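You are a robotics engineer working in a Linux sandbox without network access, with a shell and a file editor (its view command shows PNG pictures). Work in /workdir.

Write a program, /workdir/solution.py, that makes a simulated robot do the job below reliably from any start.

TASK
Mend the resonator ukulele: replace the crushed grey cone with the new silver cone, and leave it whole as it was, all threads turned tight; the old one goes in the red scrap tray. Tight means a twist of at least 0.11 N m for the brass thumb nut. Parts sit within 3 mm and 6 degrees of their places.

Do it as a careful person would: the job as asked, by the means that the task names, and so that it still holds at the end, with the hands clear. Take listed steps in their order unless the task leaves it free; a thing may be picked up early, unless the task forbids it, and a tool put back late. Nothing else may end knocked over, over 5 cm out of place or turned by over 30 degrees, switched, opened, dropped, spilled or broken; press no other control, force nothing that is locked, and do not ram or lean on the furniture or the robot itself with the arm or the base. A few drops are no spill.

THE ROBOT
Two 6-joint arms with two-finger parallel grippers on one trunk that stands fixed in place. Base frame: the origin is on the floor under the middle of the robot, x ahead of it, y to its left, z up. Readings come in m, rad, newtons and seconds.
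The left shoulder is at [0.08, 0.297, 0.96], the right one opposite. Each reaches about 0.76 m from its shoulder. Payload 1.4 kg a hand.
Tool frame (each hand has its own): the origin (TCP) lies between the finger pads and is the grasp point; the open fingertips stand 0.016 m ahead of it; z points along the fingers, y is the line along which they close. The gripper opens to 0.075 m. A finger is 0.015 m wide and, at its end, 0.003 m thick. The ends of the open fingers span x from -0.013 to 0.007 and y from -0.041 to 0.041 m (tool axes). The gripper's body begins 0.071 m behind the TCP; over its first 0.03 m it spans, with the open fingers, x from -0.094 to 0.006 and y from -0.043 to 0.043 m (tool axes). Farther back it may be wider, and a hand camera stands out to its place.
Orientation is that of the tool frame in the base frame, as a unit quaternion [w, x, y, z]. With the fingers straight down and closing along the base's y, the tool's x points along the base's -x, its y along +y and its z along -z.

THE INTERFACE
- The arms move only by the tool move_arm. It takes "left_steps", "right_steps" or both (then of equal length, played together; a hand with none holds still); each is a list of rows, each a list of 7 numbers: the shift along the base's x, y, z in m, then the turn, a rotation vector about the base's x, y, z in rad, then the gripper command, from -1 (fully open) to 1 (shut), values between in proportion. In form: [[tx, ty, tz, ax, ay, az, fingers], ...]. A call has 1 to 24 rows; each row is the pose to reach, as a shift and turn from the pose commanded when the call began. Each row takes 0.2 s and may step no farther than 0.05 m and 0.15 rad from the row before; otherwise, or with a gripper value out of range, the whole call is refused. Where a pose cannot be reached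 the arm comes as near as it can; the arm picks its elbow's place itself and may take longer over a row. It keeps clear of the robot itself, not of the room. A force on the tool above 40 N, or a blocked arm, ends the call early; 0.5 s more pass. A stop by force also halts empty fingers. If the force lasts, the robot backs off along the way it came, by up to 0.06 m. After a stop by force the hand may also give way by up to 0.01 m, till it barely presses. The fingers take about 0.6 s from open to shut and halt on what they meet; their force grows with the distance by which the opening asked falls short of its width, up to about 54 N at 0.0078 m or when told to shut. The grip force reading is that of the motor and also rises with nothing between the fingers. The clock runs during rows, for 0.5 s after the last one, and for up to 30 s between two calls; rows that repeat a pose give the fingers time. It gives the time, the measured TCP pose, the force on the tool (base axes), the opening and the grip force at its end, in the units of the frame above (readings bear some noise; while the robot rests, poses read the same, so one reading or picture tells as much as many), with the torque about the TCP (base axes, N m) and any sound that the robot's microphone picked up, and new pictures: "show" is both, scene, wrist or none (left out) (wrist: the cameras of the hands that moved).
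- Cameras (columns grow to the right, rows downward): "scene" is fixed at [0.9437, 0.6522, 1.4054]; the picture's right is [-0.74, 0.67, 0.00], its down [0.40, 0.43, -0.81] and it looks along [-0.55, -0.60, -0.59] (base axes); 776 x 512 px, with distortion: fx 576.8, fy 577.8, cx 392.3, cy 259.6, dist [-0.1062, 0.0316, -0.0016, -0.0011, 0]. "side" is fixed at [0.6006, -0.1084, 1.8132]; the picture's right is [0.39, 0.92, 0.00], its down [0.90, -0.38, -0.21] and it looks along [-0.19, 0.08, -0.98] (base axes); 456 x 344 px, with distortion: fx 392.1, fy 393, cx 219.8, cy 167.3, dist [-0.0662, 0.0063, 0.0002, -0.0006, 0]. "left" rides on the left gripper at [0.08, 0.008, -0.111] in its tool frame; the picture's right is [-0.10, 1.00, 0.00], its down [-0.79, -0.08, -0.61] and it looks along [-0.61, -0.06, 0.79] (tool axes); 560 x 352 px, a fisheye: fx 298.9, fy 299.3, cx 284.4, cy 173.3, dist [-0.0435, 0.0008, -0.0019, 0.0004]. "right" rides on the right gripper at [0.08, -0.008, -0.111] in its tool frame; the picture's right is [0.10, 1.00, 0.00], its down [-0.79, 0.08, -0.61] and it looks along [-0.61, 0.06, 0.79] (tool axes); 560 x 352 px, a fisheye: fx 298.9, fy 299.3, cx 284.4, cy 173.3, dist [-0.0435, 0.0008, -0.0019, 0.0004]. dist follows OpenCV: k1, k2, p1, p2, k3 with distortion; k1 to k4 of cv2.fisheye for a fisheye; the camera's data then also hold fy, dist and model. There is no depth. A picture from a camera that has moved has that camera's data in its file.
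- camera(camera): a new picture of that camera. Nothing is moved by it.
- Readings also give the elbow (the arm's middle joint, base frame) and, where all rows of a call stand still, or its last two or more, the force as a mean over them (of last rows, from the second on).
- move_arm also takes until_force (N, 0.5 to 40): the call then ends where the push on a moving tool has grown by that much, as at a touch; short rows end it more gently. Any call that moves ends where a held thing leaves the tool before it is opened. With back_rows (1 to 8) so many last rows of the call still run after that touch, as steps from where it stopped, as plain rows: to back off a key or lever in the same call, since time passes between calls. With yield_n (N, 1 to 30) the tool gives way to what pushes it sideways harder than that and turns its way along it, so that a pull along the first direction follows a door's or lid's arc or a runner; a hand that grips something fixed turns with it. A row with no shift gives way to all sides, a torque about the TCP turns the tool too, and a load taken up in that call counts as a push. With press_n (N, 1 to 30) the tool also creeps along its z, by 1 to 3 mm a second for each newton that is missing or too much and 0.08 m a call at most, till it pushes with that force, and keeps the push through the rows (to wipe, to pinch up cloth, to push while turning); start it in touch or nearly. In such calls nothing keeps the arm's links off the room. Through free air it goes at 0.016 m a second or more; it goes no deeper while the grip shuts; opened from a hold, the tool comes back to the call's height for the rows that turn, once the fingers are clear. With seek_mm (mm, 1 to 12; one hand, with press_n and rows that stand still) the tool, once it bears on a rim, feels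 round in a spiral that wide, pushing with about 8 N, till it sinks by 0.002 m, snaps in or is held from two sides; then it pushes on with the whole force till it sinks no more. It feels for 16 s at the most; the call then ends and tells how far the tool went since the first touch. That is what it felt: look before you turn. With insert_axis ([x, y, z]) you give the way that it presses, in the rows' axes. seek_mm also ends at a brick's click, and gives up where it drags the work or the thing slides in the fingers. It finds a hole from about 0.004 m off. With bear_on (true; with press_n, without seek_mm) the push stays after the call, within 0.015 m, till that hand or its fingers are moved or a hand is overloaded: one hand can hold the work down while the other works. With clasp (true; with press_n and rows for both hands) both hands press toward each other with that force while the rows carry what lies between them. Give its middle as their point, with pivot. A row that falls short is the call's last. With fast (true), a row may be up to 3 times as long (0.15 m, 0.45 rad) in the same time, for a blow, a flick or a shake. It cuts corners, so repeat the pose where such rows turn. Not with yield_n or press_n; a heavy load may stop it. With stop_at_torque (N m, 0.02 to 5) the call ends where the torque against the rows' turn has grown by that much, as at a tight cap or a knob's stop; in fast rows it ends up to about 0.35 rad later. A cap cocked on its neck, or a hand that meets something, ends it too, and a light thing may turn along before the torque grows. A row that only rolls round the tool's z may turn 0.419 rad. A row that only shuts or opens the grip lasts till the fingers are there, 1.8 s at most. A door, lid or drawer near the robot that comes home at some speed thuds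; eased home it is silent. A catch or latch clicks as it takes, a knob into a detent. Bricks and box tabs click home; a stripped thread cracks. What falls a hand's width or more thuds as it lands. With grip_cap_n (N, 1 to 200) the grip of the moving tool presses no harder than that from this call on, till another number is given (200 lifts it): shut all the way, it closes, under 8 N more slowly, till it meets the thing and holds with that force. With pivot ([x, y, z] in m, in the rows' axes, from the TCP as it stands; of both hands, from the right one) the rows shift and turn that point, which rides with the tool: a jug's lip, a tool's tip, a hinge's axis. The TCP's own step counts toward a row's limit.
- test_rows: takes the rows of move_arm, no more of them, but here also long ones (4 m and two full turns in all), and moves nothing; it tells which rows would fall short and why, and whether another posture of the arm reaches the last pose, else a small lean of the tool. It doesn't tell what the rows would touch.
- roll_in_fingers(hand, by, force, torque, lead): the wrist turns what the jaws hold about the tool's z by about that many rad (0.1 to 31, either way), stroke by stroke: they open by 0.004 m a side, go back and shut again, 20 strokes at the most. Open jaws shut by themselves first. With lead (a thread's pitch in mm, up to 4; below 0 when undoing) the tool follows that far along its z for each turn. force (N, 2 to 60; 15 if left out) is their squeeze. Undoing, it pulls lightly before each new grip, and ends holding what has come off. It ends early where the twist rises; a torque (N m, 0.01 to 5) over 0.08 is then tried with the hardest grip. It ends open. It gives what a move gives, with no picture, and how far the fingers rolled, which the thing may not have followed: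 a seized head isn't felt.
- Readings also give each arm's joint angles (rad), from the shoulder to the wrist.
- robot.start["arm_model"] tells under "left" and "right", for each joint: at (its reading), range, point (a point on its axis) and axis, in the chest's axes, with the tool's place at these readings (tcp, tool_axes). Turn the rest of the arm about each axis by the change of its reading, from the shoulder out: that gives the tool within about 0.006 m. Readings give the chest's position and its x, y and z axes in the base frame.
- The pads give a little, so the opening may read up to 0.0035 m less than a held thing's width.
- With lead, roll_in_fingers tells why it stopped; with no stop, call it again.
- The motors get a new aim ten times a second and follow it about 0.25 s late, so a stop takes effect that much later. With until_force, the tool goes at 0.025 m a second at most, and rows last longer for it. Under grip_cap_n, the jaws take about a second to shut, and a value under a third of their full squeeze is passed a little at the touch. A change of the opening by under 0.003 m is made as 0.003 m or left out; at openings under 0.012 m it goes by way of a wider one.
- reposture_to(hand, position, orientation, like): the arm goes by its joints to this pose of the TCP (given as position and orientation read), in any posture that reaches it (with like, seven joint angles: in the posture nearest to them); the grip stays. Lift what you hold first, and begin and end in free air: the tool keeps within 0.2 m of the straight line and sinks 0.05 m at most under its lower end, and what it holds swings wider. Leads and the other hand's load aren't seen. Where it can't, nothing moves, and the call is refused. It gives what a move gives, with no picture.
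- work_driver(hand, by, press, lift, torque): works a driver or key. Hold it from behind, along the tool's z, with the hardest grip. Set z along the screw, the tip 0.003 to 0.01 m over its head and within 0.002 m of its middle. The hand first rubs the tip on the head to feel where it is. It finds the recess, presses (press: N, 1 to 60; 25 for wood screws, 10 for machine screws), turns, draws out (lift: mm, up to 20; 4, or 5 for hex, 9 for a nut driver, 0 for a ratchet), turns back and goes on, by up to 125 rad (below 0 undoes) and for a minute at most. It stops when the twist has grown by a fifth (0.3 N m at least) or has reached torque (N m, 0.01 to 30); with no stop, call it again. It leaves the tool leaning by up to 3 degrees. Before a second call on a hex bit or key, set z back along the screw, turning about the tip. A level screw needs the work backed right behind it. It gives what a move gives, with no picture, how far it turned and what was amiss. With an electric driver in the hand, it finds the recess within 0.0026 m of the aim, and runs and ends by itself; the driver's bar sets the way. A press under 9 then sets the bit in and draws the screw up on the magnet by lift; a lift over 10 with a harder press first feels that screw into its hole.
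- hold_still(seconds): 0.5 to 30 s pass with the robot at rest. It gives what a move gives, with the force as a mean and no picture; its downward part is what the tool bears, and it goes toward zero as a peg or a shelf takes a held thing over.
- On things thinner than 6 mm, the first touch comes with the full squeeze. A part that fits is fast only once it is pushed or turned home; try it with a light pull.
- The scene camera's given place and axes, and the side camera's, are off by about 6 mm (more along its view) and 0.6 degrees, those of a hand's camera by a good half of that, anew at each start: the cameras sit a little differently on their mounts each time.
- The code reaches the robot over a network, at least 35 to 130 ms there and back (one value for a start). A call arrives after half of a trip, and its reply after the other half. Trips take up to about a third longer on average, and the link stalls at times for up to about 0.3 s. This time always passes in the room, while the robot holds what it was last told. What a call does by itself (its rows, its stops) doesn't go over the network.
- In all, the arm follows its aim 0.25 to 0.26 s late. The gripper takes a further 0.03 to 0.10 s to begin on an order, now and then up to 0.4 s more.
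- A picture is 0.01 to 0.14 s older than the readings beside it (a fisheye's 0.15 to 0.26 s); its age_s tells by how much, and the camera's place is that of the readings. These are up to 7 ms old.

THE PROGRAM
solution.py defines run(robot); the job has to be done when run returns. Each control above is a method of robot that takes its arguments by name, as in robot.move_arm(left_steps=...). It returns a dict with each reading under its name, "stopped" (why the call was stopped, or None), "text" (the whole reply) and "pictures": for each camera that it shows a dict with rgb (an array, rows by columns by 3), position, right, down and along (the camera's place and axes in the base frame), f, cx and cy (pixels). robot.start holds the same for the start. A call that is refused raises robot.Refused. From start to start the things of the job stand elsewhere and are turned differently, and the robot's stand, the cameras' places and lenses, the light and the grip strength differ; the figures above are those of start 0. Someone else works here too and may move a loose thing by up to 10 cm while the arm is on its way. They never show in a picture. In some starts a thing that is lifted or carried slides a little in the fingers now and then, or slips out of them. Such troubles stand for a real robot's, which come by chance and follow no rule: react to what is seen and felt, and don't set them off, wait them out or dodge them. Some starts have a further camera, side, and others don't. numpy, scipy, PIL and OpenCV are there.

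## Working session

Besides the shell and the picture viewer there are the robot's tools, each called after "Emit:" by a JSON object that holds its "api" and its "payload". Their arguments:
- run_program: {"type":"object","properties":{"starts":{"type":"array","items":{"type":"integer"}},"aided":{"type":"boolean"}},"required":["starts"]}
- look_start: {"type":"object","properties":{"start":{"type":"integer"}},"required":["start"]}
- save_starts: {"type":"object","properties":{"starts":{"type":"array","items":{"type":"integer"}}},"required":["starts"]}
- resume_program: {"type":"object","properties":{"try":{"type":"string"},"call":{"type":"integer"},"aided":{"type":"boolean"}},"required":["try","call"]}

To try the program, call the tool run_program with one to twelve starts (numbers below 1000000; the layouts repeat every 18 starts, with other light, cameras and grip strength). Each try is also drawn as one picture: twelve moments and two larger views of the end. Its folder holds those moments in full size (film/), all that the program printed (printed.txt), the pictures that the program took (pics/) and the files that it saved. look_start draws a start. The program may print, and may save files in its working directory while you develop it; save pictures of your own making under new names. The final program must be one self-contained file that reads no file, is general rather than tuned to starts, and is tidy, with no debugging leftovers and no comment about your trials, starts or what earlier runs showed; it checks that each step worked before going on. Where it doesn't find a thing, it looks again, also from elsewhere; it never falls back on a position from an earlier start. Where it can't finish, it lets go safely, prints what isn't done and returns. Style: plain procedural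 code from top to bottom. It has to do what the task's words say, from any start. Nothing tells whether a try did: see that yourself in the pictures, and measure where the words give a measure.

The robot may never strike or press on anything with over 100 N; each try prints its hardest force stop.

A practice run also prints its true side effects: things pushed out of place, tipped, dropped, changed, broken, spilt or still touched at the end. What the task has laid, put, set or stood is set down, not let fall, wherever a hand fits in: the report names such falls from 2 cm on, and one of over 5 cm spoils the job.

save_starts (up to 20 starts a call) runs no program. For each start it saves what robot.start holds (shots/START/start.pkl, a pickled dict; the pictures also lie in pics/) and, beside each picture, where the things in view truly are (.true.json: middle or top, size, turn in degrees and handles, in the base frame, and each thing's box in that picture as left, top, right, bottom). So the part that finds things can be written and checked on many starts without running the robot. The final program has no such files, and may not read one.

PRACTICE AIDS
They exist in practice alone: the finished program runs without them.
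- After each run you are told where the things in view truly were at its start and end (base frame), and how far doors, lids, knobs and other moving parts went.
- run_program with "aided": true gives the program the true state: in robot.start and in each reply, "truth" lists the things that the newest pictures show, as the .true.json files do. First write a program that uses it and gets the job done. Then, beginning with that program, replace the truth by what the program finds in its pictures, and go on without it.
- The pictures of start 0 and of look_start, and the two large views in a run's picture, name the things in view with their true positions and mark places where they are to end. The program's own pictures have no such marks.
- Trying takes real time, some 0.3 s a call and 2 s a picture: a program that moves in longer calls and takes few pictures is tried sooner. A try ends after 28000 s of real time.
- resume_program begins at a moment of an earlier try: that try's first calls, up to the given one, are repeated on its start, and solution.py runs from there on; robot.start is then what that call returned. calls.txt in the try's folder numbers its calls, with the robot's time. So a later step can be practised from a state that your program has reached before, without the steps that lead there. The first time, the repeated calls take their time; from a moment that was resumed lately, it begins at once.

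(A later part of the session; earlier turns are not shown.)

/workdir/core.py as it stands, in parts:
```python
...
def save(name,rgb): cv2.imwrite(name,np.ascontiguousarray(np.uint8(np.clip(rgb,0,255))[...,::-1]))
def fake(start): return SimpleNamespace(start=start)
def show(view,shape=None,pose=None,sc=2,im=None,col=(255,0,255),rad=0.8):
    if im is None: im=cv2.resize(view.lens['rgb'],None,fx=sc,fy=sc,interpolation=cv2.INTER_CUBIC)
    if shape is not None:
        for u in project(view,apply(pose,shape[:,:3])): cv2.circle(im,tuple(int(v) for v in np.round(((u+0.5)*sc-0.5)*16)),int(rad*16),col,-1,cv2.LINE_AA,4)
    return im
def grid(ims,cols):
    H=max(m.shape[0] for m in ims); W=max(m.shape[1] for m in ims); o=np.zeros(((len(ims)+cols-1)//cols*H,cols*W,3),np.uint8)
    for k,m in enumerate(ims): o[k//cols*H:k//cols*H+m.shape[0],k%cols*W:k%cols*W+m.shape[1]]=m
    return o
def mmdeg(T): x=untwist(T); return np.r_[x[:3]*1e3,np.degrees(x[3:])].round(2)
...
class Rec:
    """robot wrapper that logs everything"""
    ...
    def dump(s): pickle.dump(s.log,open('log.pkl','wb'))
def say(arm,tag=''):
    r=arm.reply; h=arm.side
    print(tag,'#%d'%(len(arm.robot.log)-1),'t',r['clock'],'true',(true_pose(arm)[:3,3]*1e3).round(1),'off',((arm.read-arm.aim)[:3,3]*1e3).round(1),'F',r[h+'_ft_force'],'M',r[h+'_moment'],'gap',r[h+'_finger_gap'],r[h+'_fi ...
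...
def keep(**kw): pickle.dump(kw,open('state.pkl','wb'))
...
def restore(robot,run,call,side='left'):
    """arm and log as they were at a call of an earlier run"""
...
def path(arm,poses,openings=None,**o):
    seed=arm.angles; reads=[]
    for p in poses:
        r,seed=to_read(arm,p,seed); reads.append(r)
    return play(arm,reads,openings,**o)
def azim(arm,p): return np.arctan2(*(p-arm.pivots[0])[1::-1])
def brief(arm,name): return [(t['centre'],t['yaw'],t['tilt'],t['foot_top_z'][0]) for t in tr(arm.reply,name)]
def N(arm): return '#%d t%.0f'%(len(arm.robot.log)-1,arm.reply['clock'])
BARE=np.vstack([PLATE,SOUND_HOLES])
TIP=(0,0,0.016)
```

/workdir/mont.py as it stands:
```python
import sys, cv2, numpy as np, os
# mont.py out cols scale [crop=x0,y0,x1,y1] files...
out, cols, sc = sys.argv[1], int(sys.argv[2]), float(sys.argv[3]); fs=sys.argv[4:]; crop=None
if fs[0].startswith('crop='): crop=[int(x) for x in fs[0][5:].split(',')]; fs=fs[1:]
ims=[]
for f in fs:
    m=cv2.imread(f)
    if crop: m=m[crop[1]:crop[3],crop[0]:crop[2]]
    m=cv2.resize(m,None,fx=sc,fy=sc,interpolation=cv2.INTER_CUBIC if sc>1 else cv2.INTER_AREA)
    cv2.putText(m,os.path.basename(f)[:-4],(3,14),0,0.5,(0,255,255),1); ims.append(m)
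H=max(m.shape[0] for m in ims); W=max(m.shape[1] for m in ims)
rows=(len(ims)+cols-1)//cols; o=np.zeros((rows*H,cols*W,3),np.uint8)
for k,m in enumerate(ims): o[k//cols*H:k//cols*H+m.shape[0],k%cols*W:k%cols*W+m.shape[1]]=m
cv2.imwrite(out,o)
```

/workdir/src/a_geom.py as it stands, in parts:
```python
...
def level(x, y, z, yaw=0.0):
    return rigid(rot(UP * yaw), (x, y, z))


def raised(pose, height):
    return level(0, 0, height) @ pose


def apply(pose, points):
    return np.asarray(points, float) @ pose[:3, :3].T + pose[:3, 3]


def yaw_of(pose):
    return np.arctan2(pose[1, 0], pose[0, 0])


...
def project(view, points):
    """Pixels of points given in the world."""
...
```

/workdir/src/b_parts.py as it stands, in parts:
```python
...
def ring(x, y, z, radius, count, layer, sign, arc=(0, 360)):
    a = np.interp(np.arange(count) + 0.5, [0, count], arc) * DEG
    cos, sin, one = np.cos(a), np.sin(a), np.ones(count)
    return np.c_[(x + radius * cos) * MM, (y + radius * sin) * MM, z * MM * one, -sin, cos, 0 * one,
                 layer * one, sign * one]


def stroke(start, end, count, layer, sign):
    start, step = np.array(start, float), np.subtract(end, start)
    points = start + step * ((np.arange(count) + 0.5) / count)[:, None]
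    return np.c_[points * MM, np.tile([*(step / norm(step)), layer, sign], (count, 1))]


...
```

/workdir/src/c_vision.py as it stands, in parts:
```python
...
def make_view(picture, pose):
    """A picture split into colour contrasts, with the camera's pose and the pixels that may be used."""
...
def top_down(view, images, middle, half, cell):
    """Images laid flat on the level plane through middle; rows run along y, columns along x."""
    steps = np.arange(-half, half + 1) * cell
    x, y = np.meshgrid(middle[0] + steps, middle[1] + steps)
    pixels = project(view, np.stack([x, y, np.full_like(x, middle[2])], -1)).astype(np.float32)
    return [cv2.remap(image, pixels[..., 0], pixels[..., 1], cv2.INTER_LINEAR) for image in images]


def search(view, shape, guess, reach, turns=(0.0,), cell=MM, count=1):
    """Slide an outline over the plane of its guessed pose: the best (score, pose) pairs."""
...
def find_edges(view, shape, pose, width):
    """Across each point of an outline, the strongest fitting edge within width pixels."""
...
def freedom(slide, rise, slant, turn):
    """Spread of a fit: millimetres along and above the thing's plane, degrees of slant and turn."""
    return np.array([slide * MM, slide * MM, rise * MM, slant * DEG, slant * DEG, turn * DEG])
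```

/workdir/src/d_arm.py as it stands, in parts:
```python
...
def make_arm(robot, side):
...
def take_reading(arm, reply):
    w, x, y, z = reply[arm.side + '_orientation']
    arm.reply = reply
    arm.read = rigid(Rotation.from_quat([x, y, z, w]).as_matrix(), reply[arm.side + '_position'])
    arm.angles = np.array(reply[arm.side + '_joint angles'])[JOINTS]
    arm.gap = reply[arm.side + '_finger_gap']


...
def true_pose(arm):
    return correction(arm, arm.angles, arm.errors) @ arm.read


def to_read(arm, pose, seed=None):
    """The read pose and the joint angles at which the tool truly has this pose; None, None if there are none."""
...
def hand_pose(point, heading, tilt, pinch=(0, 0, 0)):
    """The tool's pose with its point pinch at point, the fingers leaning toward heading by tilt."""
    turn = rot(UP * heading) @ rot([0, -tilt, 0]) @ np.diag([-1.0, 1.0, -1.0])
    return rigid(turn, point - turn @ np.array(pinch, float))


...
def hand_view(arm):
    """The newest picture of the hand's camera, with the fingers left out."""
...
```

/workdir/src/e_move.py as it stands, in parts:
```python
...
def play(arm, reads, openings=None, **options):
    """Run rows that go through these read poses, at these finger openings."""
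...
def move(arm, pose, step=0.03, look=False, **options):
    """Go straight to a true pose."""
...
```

```bash
cd /workdir; cat > t11.py <<'EOF'
from core import *
L=pickle.load(open('runs/009_start10/log.pkl','rb')); st=pickle.load(open('runs/009_start10/state.pkl','rb'))
arm=make_arm(fake(L[0][2]),'left'); print(arm.limits, arm.pivots, arm.axes)
for e in (0*st['errors'],st['errors']):
  arm.errors=e
  for tilt in (0,10,15,20,30,40,50):
    row=[]
    for z in (0.745,0.80,0.85,0.90,0.95):
        ok=[]
        for r in np.arange(0.1,0.8,0.005):
            R,a=to_read(arm,hand_pose(np.array([0.06+r,0.3,z]),0,tilt*DEG,TIP))
            if R is not None and (a>arm.limits[:,0]).all() and (a<arm.limits[:,1]).all(): ok.append((r,a[2]))
        row.append('%.3f-%.3f(%.2f)'%(ok[0][0],*ok[-1]) if ok else '-')
    print(tilt,row)
EOF
python3 t11.py
```

```text
[[-2.5831  3.0194]
 [-1.5359  2.0595]
 [ 0.0349  3.0543]
 [-1.5359  1.5359]
 [ 0.0349  3.1067]
 [-2.0595  2.0595]] [[0.0601 0.2999 0.9192]
 [0.0793 0.2943 0.9601]
 [0.1383 0.2771 1.2168]
 [0.3804 0.2065 1.2167]
 [0.4187 0.1954 1.1429]
 [0.381  0.2065 1.1074]] [[ 0.      0.     -1.    ]
 [ 0.2799  0.96    0.    ]
 [ 0.2799  0.96    0.    ]
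 [ 0.2799  0.96    0.    ]
 [ 0.96   -0.2799  0.0052]
 [-0.0059 -0.0015  1.    ]]
0 ['0.100-0.490(0.34)', '0.100-0.480(0.46)', '0.100-0.465(0.54)', '0.100-0.440(0.68)', '0.100-0.400(0.88)']
10 ['0.100-0.535(0.33)', '0.100-0.525(0.44)', '0.100-0.510(0.52)', '0.100-0.495(0.42)', '0.100-0.465(0.57)']
15 ['0.120-0.555(0.46)', '0.100-0.550(0.33)', '0.100-0.535(0.46)', '0.100-0.520(0.30)', '0.100-0.495(0.37)']
20 ['0.145-0.580(0.37)', '0.100-0.570(0.48)', '0.100-0.560(0.39)', '0.100-0.540(0.48)', '0.100-0.520(0.31)']
30 ['0.195-0.625(0.33)', '0.125-0.615(0.50)', '0.100-0.605(0.48)', '0.100-0.590(0.43)', '0.100-0.570(0.31)']
40 ['0.240-0.665(0.43)', '0.210-0.660(0.47)', '0.120-0.650(0.50)', '0.110-0.640(0.32)', '0.110-0.620(0.34)']
50 ['0.275-0.700(0.49)', '0.265-0.700(0.45)', '0.165-0.695(0.40)', '0.145-0.685(0.32)', '0.140-0.665(0.47)']
0 ['0.100-0.490(0.33)', '0.100-0.480(0.45)', '0.100-0.470(0.37)', '0.100-0.445(0.58)', '0.100-0.405(0.81)']
10 ['0.100-0.535(0.32)', '0.100-0.525(0.43)', '0.100-0.510(0.51)', '0.100-0.495(0.41)', '0.100-0.465(0.56)']
15 ['0.115-0.555(0.45)', '0.100-0.550(0.33)', '0.100-0.535(0.45)', '0.100-0.520(0.31)', '0.100-0.495(0.37)']
20 ['0.140-0.580(0.35)', '0.100-0.570(0.46)', '0.100-0.560(0.39)', '0.100-0.540(0.47)', '0.100-0.520(0.32)']
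30 ['0.190-0.625(0.32)', '0.100-0.615(0.49)', '0.100-0.605(0.46)', '0.100-0.590(0.42)', '0.100-0.570(0.32)']
40 ['0.235-0.665(0.41)', '0.205-0.660(0.45)', '0.120-0.650(0.49)', '0.110-0.640(0.32)', '0.110-0.620(0.34)']
50 ['0.270-0.700(0.48)', '0.265-0.700(0.44)', '0.165-0.695(0.39)', '0.145-0.685(0.32)', '0.140-0.665(0.46)']
```

```bash
cd /workdir; cat > solution.py <<'EOF'
import sys; sys.path.insert(0,'/workdir')
from core import *
def run(robot):
    robot=Rec(robot)
    try: go(robot)
    finally: robot.dump()
def go(robot):
    arm,st=restore(robot,'009_start10',89); B=st['B']
    B,sh,n=fit([hand_view(arm)],BARE,B,freedom(5,5,1,2),widths=(8,5,3,2))
    arm,st=restore(robot,'009_start10',93); st['B']=B; keep(**st); tilt=15*DEG
    s=np.array([0.55,0.20,TABLE]); Q=hand_pose(s+UP*0.022,azim(arm,s),tilt,TIP)
    move(arm,raised(Q,0.105),look=True); move(arm,raised(Q,0.01),look=True); move(arm,Q,look=True); say(arm); print(brief(arm,'cover'))
    play(arm,[arm.aim]*2,[0.034]*2); move(arm,raised(Q,0.04),look=True); print(brief(arm,'cover')); arm.opening=0.075; move(arm,raised(Q,0.11),look=True)
    c=B[:3,3]; az=azim(arm,c)
    for hd,tilt,z in ((0,10,0.12),(-1.5,10,0.06),(0,0,0.04),(1.5,10,0.06),(0.5,30,0.06)):
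        move(arm,hand_pose(c+UP*z,az+hd,tilt*DEG,(-0.01,0,0)),look=True); print(N(arm))
    c=np.array([0.318,0.393,TABLE]); az=azim(arm,c)
    for hd,tilt,z in ((0,10,0.15),(-1.5,10,0.08),(0,0,0.06),(1.5,10,0.08),(0.5,30,0.08)):
        move(arm,hand_pose(c+UP*z,az+hd,tilt*DEG,(-0.01,0,0)),look=True); print(N(arm))
    robot.camera(camera='scene')
EOF
```

```text
(no output)
```

Emit:
{"api": "resume_program", "payload": {"try": "009_start10", "call": 93, "aided": true}}

```text
start 10: the program ran to its end; ended at 316 s after 17 calls; force stops 0; side effects: none; picture: runs/010_start10/film.png
truly, at the start (base frame, m): teal resonator ukulele body middle [0.366, 0.102, 0.774], turned -74.0 degrees; new silver cone middle [0.325, 0.389, 0.758], turned -98.0 degrees; round wooden bridge middle [0.356, 0.138, 0.813], turned -74.0 degrees; silver cover plate middle [0.356, 0.138, 0.813], turned -74.0 degrees; brass thumb nut middle [0.332, 0.22, 0.805], turned -74.0 degrees; brass thumb nut middle [0.434, 0.104, 0.805], turned -74.0 degrees; brass thumb nut middle [0.309, 0.067, 0.805], turned -74.0 degrees; crushed grey cone middle [0.356, 0.138, 0.792], turned -74.0 degrees; scrap top [0.345, -0.202, 0.744], turned -89.0 degrees; red scrap tray middle [0.345, -0.202, 0.754], turned -89.0 degrees; polishing cloth middle [0.544, 0.43, 0.76], its own corners [[0.553, 0.39, 0.741], [0.618, 0.45, 0.741], [0.565, 0.371, 0.765], [0.422, 0.464, 0.741]], 22% lying open; brass baseplate middle [0.5, -0.202, 0.747], turned -90.0 degrees; wound coil middle [0.585, -0.192, 0.746], turned -90.0 degrees
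truly, at the end (base frame, m): teal resonator ukulele body middle [0.366, 0.102, 0.774], turned -74.0 degrees; new silver cone middle [0.325, 0.389, 0.758], turned -98.0 degrees; round wooden bridge middle [0.356, 0.138, 0.813], turned -74.0 degrees; silver cover plate middle [0.555, 0.197, 0.755], turned -101.0 degrees; brass thumb nut middle [0.447, 0.315, 0.744], turned -1.0 degrees; brass thumb nut middle [0.487, 0.316, 0.744], turned 161.0 degrees; brass thumb nut middle [0.528, 0.316, 0.744], turned 107.0 degrees; crushed grey cone middle [0.356, 0.138, 0.792], turned -74.0 degrees; scrap top [0.345, -0.202, 0.744], turned -89.0 degrees; polishing cloth middle [0.544, 0.43, 0.76], its own corners [[0.553, 0.39, 0.741], [0.618, 0.45, 0.741], [0.565, 0.371, 0.765], [0.422, 0.464, 0.741]], 22% lying open; steel pole piece middle [0.484, -0.491, 0.759], turned -90.0 degrees; steel pole piece middle [0.484, -0.525, 0.759], turned -90.0 degrees; steel pole piece middle [0.484, -0.559, 0.759], turned -90.0 degrees; steel pole piece middle [0.52, -0.491, 0.759], turned -90.0 degrees; red scrap tray middle [0.345, -0.202, 0.754], turned -89.0 degrees; steel pole piece middle [0.52, -0.525, 0.759], turned -90.0 degrees
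 #96 t 280.1 true [544.4 200.6 779.6] off [-1.6 -0.3  2.1] F [-0.9, 0.4, 0.6] M [0.05, -0.1, 0.0] gap 0.0196 47.0  []
[([0.555, 0.197, 0.755], -101.0, 0, 0.74)]
[([0.555, 0.197, 0.755], -101.0, 0, 0.74)]
#100 t287
#101 t290
#102 t294
#103 t297
#104 t300
#105 t303
#106 t306
#107 t310
#108 t313
#109 t316
```

```bash
cd /workdir; ls runs/010*/pics/*.png | tail -17; python3 mont.py v/a.png 3 1 $(ls runs/010*/pics/*left.png | tail -15)
```

```text
runs/010_start10/pics/133_left.png
runs/010_start10/pics/134_left.png
runs/010_start10/pics/135_left.png
runs/010_start10/pics/136_left.png
runs/010_start10/pics/138_left.png
runs/010_start10/pics/139_left.png
runs/010_start10/pics/140_left.png
runs/010_start10/pics/142_left.png
runs/010_start10/pics/143_left.png
runs/010_start10/pics/144_left.png
runs/010_start10/pics/145_left.png
runs/010_start10/pics/146_left.png
runs/010_start10/pics/148_left.png
runs/010_start10/pics/149_left.png
runs/010_start10/pics/150_left.png
runs/010_start10/pics/151_left.png
runs/010_start10/pics/152_scene.png
```

View /workdir/v/a.png

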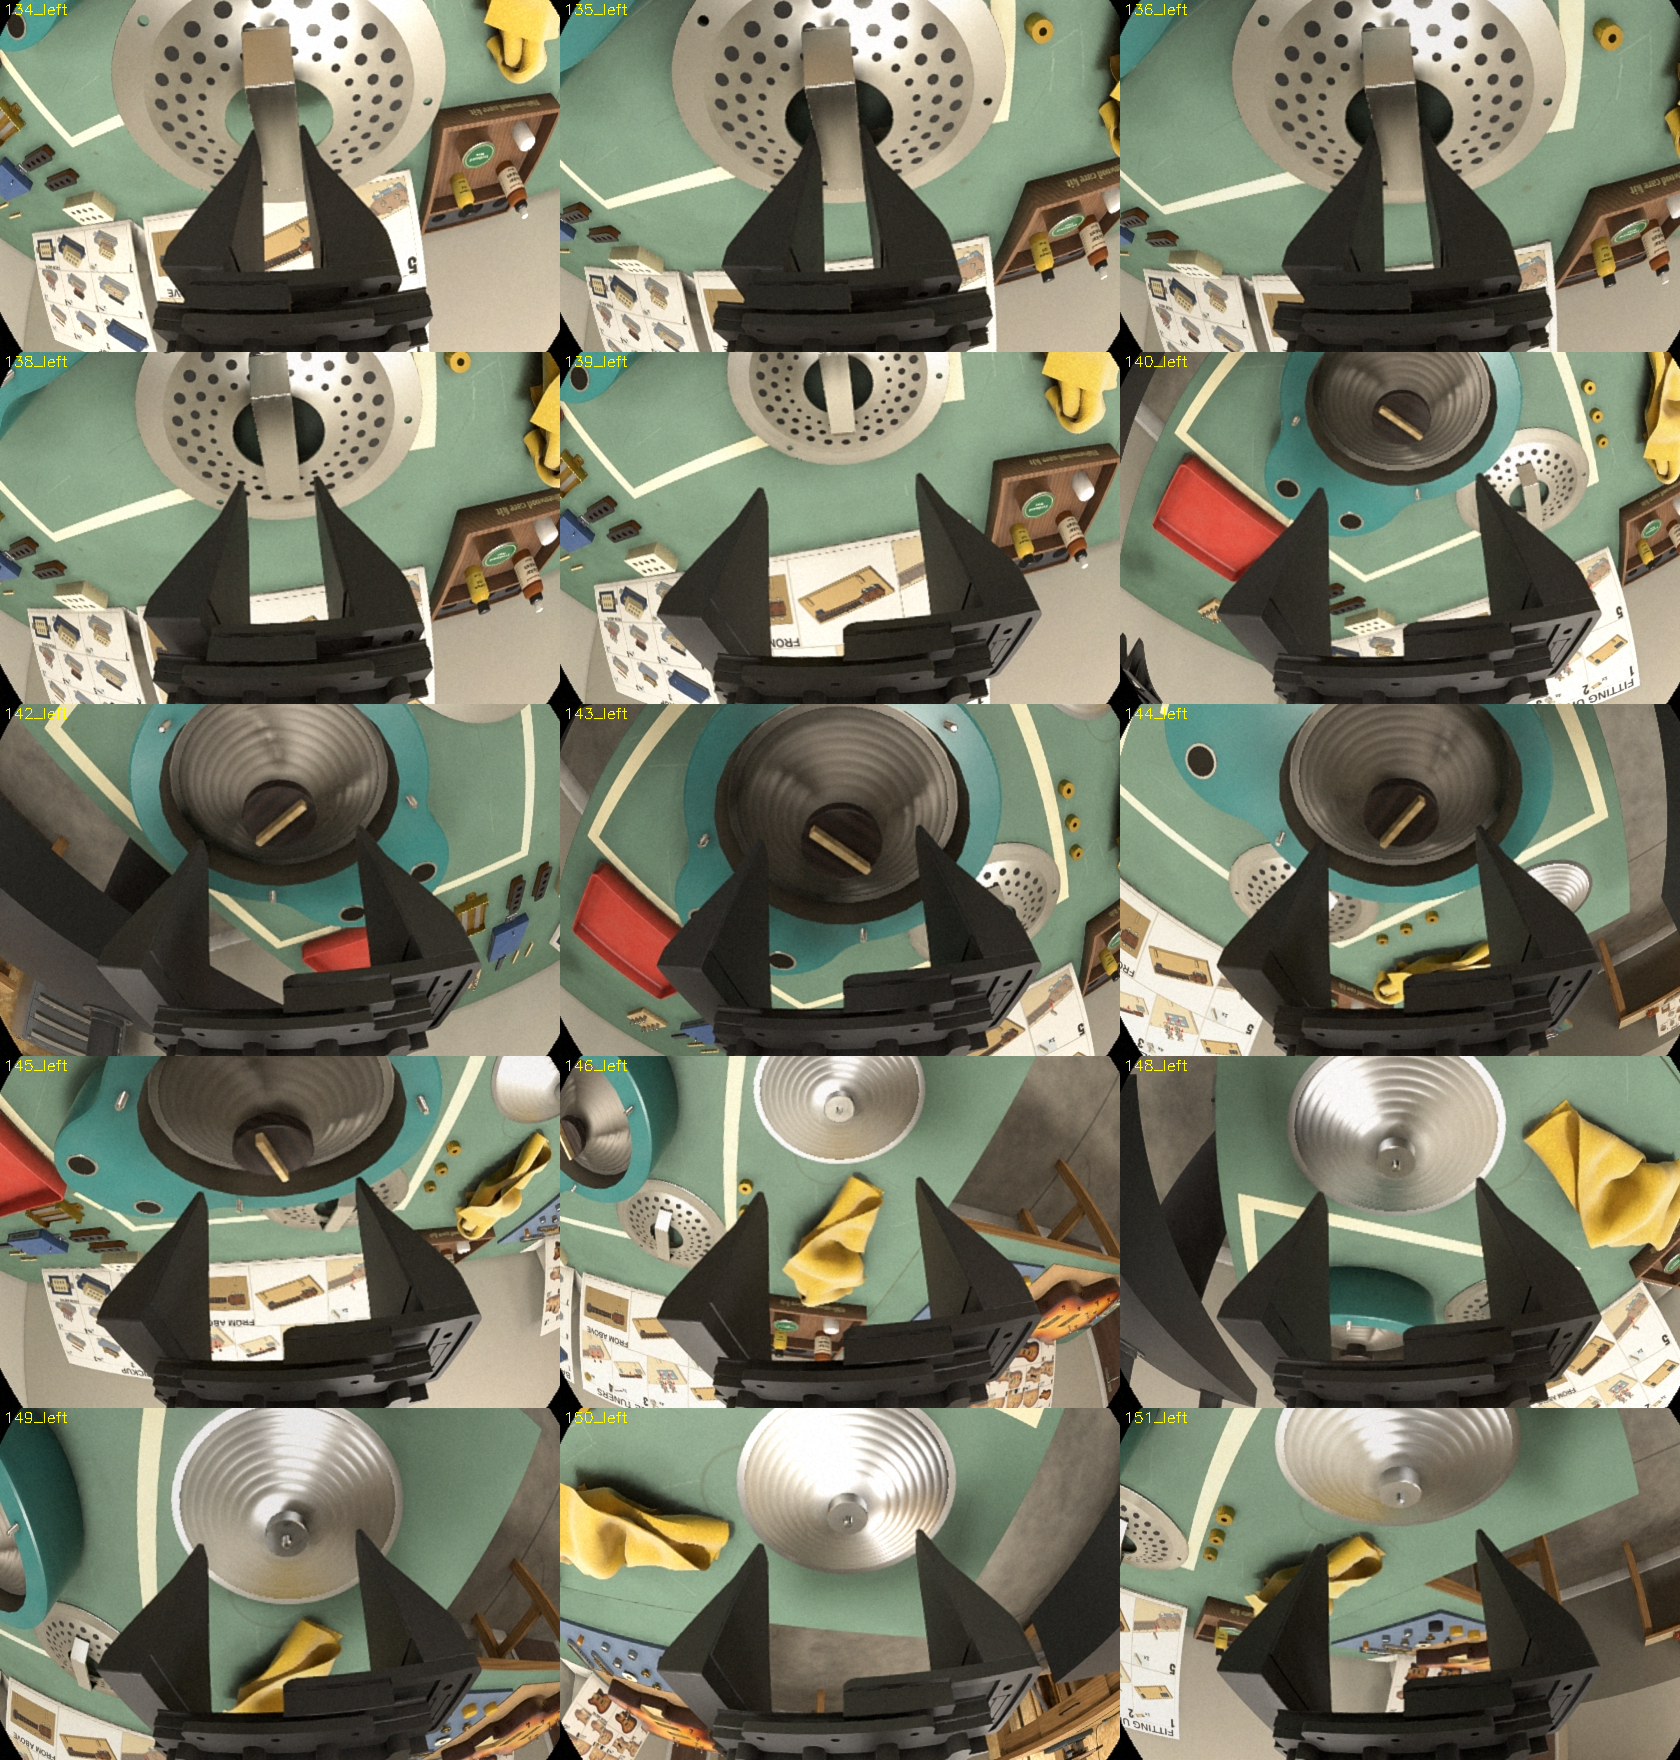

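```bash
cd /workdir; P=runs/010_start10/pics; python3 mont.py v/a.png 2 2.2 crop=80,0,480,260 $P/140_left.png $P/142_left.png $P/143_left.png $P/145_left.png; python3 mont.py v/b.png 2 3 crop=150,0,420,210 $P/148_left.png $P/149_left.png $P/150_left.png $P/151_left.png
```

```text
(no output)
```

View /workdir/v/a.png

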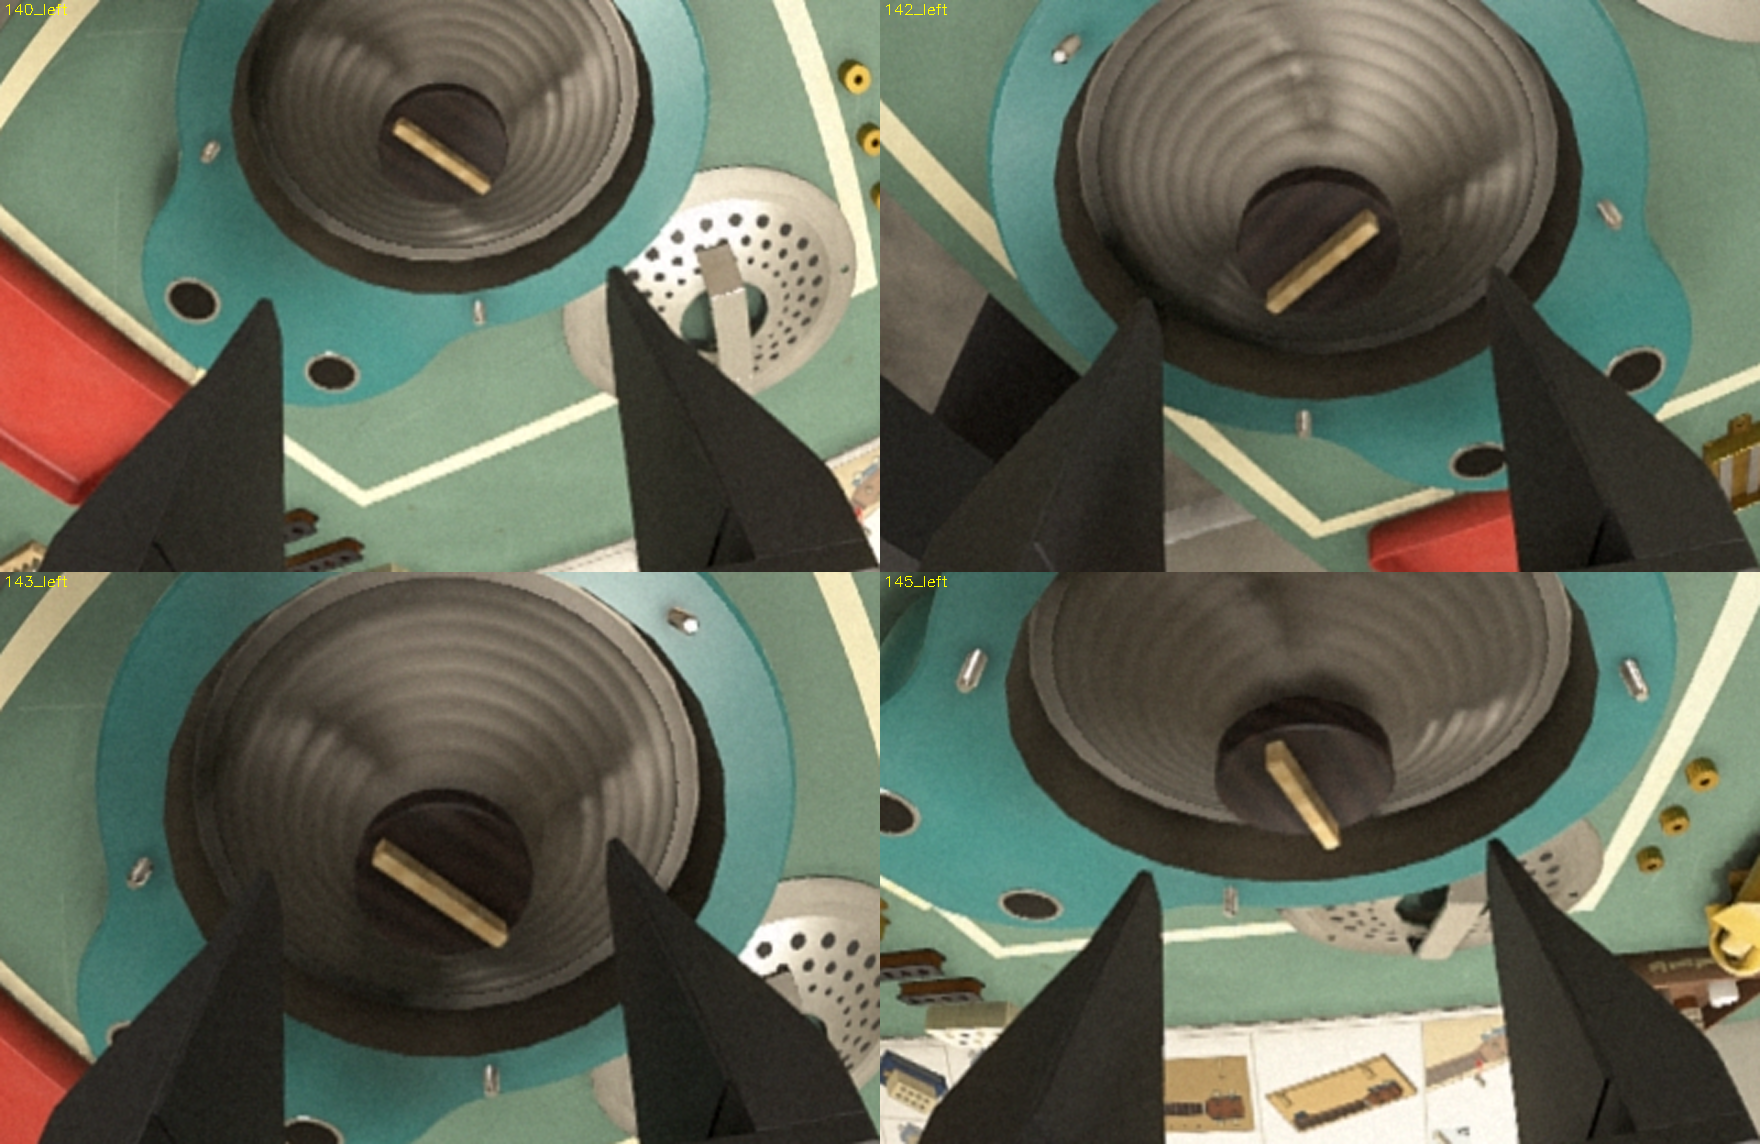

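View /workdir/v/b.png

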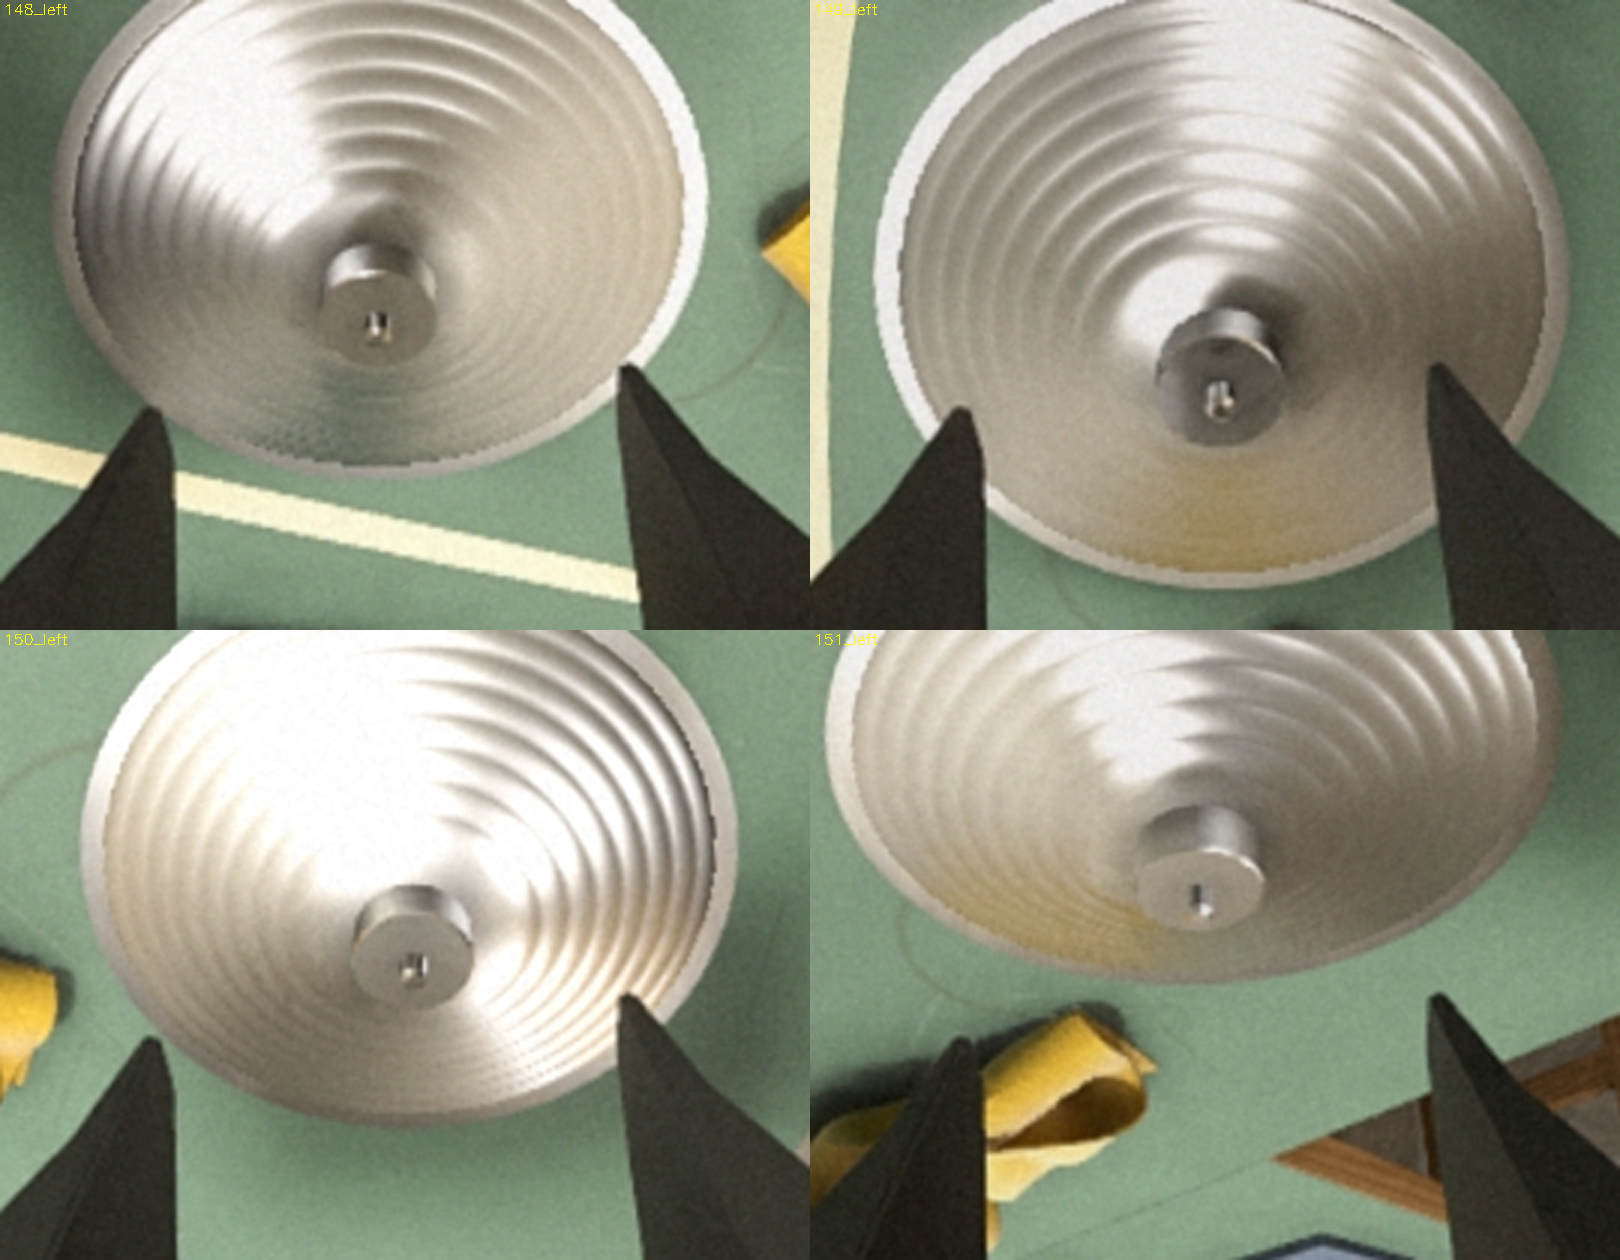

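```bash
cd /workdir; cat >> core.py <<'EOF'
def views_of(run,calls,side='left',st=None):
    log=pickle.load(open(f'/workdir/runs/{run}/log.pkl','rb')); st=st or pickle.load(open(f'/workdir/runs/{run}/state.pkl','rb'))
    arm=make_arm(fake(log[0][2]),side); arm.errors,arm.mount=st['errors'],st['mount']; out=[]
    for c in calls:
        take_reading(arm,log[c][2]); v=hand_view(arm); v.tool=true_pose(arm); v.reply=log[c][2]; out.append(v)
    return out,st
def measure(views,poses,fn,x0,name='',widths=(6,4,3,2)):
    x=np.array(x0,float)
    for w in widths:
        E=[find_edges(v,fn(*x),P,w) for v,P in zip(views,poses)]
        f=lambda x: np.concatenate([((project(v,apply(P,fn(*x)[:,:3]))-e)*a).sum(1)[s] for v,P,(e,a,_,s) in zip(views,poses,E)])
        r=least_squares(f,x,loss='cauchy',f_scale=0.15*w); x=r.x
    print(name,x.round(2),len(r.fun),'of',sum(e[2].sum() for e in E),'mad',np.median(abs(r.fun)).round(2)); return x
EOF
cat > t12.py <<'EOF'
from core import *
V,st=views_of('010_start10',range(100,105)); B=st['B']; Ps=[B]*5
for it in range(3):
    x=measure(V,Ps,lambda x,y,z,r: ring(x,y,z,r,96,TEAL,1),[0,0,0,77],'well')
    s=measure(V,Ps,lambda x,y,z,r: np.vstack([ring(x,k*y,z,r,24,LIGHT,1) for k in (1,-1)]),[129.7,38,0.2,10.8],'holes')
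    o=measure(V,Ps,lambda x,y,z,r: ring(x,y,z,r,72,TEAL,-1,(75,285)),[0,0,-1,99],'outer')
    S=np.vstack([ring(0,0,0,x[3],96,TEAL,1),SOUND_HOLES]); Ps=[]
    for v in V:
        P,sh,n=fit([v],S,B,freedom(2,1,0.3,0.3)); Ps.append(P); print('   ',mmdeg(inv(B)@P),round(sh,2),n)
ims=[]
for v,P in zip(V,Ps):
    v2=make_view(v.lens,v.pose); im,=top_down(v2,[v.lens['rgb']],apply(P,[0.03,0,0]),330,0.0005)
    M=cv2.getRotationMatrix2D((330,330),np.degrees(yaw_of(P)),1); ims.append(cv2.warpAffine(im,M,(661,661))[::-1][100:560])
save('v/a.png',grid(ims,2))
# polygon
for v,P in zip(V[:3],Ps):
    R=ring(0,0,0,x[3],360,TEAL,1); e,a,vis,s=find_edges(v,R,P,3); px=project(v,apply(P,R[:,:3])); sc=((project(v,apply(P,R[:,:3]*(1+1/x[3])))-px)*a).sum(1)
    d=((e-px)*a).sum(1)/sc; t=(np.arange(360)+.5)*DEG; ok=s&(abs(d)<1.2)
    print([(n,round(abs(c),2),round(np.degrees(np.angle(c))/n,1)) for n in (16,18,20,24,28,32,36) for c in [2*np.mean((d*np.exp(1j*n*t))[ok])]])
pickle.dump(Ps,open('v/Ps.pkl','wb'))
EOF
python3 t12.py
```

```text
well [ 1.12 -0.54 -1.2  76.89] 342 of 345 mad 0.43
holes [130.3   37.72   0.8   10.85] 143 of 150 mad 0.35
outer [  1.68  -0.01  -3.19 100.42] 174 of 180 mad 0.4
    [ 1.04  0.52 -1.38 -0.03 -0.46 -0.09] 1.0 119
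    [ 1.26 -0.83 -1.54  0.22 -0.46 -0.03] 1.0 99
    [ 0.73 -0.79 -1.07 -0.06 -0.01 -0.  ] 0.97 65
    [ 1.32 -1.18 -0.78  0.07 -0.36 -0.28] 0.92 84
    [ 1.38 -0.13 -0.55 -0.07 -0.5  -0.14] 1.0 118
well [-0.06  0.   -0.06 76.83] 342 of 342 mad 0.22
holes [130.05  38.     0.19  11.  ] 151 of 151 mad 0.15
outer [-0.19  0.17 -1.03 99.34] 180 of 180 mad 0.2
    [ 1.01  0.48 -1.25 -0.02 -0.42 -0.08] 1.0 119
    [ 1.21 -0.77 -1.43  0.21 -0.43 -0.05] 1.0 99
    [ 0.68 -0.83 -0.96 -0.06 -0.01 -0.  ] 0.97 65
    [ 1.36 -1.24 -0.69  0.08 -0.34 -0.27] 0.96 87
    [ 1.36 -0.22 -0.48 -0.06 -0.48 -0.12] 1.0 118
well [-0.05  0.   -0.06 76.77] 342 of 342 mad 0.21
holes [130.02  37.98   0.2   11.  ] 151 of 151 mad 0.15
outer [-0.18  0.17 -1.05 99.28] 180 of 180 mad 0.2
    [ 0.99  0.44 -1.11 -0.01 -0.38 -0.07] 1.0 119
    [ 1.17 -0.72 -1.34  0.21 -0.41 -0.06] 1.0 99
    [ 0.63 -0.87 -0.86 -0.06 -0.01 -0.  ] 0.97 65
    [ 1.39 -1.29 -0.62  0.09 -0.32 -0.25] 0.96 87
    [ 1.34 -0.29 -0.41 -0.04 -0.46 -0.1 ] 1.0 118
[(16, np.float64(0.03), np.float64(9.6)), (18, np.float64(0.01), np.float64(-8.7)), (20, np.float64(0.03), np.float64(-4.6)), (24, np.float64(0.23), np.float64(-0.1)), (28, np.float64(0.03), np.float64(6.4)), (32, np.float64(0.01), np.float64(-1.0)), (36, np.float64(0.03), np.float64(2.8))]
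[(16, np.float64(0.03), np.float64(-6.7)), (18, np.float64(0.02), np.float64(3.9)), (20, np.float64(0.01), np.float64(-5.6)), (24, np.float64(0.27), np.float64(0.1)), (28, np.float64(0.06), np.float64(-5.7)), (32, np.float64(0.0), np.float64(-0.1)), (36, np.float64(0.05), np.float64(1.8))]
[(16, np.float64(0.05), np.float64(-9.1)), (18, np.float64(0.08), np.float64(-3.3)), (20, np.float64(0.02), np.float64(-5.1)), (24, np.float64(0.23), np.float64(0.1)), (28, np.float64(0.05), np.float64(-4.4)), (32, np.float64(0.02), np.float64(-1.9)), (36, np.float64(0.03), np.float64(-3.5))]
```

View /workdir/v/a.png

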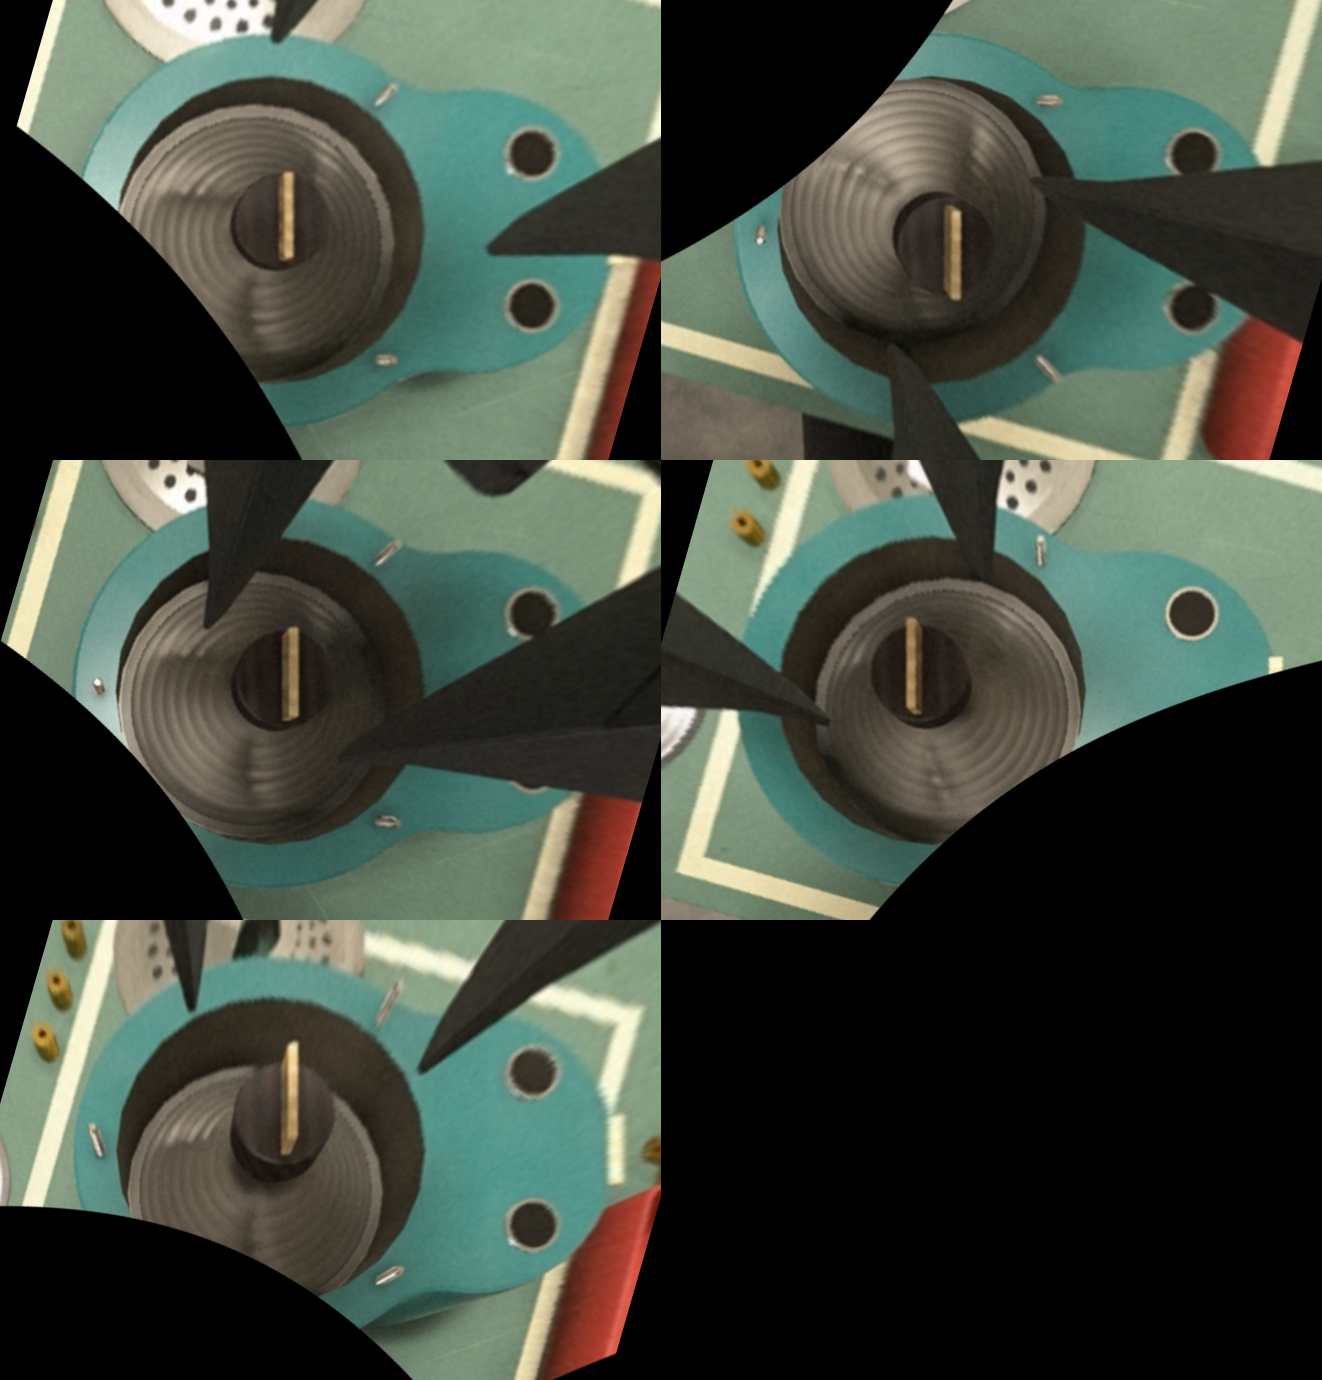

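```bash
cd /workdir; cat > t13.py <<'EOF'
from core import *
V,st=views_of('010_start10',range(100,105)); B=st['B']; Ps=pickle.load(open('v/Ps.pkl','rb'))
def saddle(x,y,w,l,z): return np.vstack([stroke((x+w,y-l+2,z),(x+w,y+l-2,z),16,YELLOW,-1),stroke((x-w,y+l-2,z),(x-w,y-l+2,z),16,YELLOW,-1),stroke((x+w*.5,y+l,z),(x-w*.5,y+l,z),2,YELLOW,-1),stroke((x-w*.5,y-l,z),(x+w*.5,y-l,z),2,YELLOW,-1)])
d=measure(V,Ps,lambda x,y,z,r: ring(x,y,z,r,48,LIGHT,1),[0,0,15,22],'disc')
ims=[]
for v,P in zip(V,Ps):
    im=show(v,sc=6)
    S=np.vstack([ring(0,0,15,22,60,0,0),ring(0,0,7,22,60,0,0),saddle(0,0,2,20,23),saddle(0,0,2,20,15)]+[ring(x/MM,y/MM,z,2,12,0,0) for x,y,_ in STUDS for z in (0,10)])
    show(v,S,P,6,im,rad=1)
    u=(project(v,apply(P,[0,0,0.015]))*6).astype(int); ims.append(im[max(0,u[1]-280):u[1]+280,u[0]-280:u[0]+280])
o=np.zeros((560,560,3),np.uint8); k=0
for v,P in zip(V,Ps):
    im=show(v,sc=6); show(v,S,P,6,im,rad=1)
    for s in STUDS:
        u=(project(v,apply(P,s+UP*0.005))*6).astype(int)
        if u[1]>70 and k<16: o[k//4*140:k//4*140+140,k%4*140:k%4*140+140]=im[u[1]-70:u[1]+70,u[0]-70:u[0]+70]; k+=1
save('v/a.png',grid(ims+[o],3))
V,st=views_of('010_start10',range(105,110)); C=level(0.318,0.393,TABLE)
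S=ring(0,0,0.5,75.5,96,GREEN,1)
(sc,C),=search(V[2],S,C,0.03); print(sc,C[:3,3])
x=measure(V,[C]*5,lambda x,y,z,r: ring(x,y,z,r,96,GREEN,1),[0,0,0.5,75.5],'rim')
C=C@level(x[0]*MM,x[1]*MM,(x[2]-0.5)*MM); Cs=[]
for v in V:
    P,sh,n=fit([v],ring(0,0,0.5,x[3],96,GREEN,1),C,freedom(3,1.5,0.2,0.01)); Cs.append(P); print(mmdeg(inv(C)@P),sh,n)
measure(V,Cs,lambda x,y,z,r: ring(x,y,z,r,96,LIGHT,0),[0,0,1,70],'inner',(3,2,2))
h=measure(V,Cs,lambda x,y,z,r: ring(x,y,z,r,48,LIGHT,0),[0,0,31,11.5],'hub',(4,3,2,2))
ims=[]
for v,P in zip(V,Cs):
    im=show(v,sc=8); show(v,np.vstack([ring(*h,40,0,0),ring(h[0],h[1],h[2]-10,h[3],40,0,0),ring(h[0],h[1],h[2],2,10,0,0),ring(h[0],h[1],h[2]+6,2,10,0,0)]),P,8,im,rad=1.2)
    u=(project(v,apply(P,[0,0,0.028]))*8).astype(int); ims.append(im[max(0,u[1]-240):u[1]+240,u[0]-240:u[0]+240])
save('v/b.png',grid(ims,3))
EOF
python3 t13.py
```

```text
disc [-0.23 -0.17 13.61 22.46] 161 of 240 mad 0.63
0.43731480836868286 [0.313 0.395 0.74 ]
rim [ 0.67  0.01 -0.56 75.36] 309 of 337 mad 0.37
[ 0.46  0.1  -0.3   0.05  0.03 -0.  ] 0.8769230769230769 57
[ 0.48 -0.87 -0.95  0.1   0.12 -0.  ] 0.9117647058823529 62
[-0.19 -0.03  0.03  0.08  0.1  -0.  ] 0.8088235294117647 55
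[ 0.3  -1.2   0.51  0.1   0.15  0.  ] 1.0 69
[ 0.7  -0.65  0.3   0.26  0.23  0.  ] 0.9850746268656716 66
inner [-0.07 -0.13  0.39 69.92] 299 of 352 mad 0.24
hub [ 0.41 -0.81 30.38 11.57] 220 of 240 mad 0.42
```

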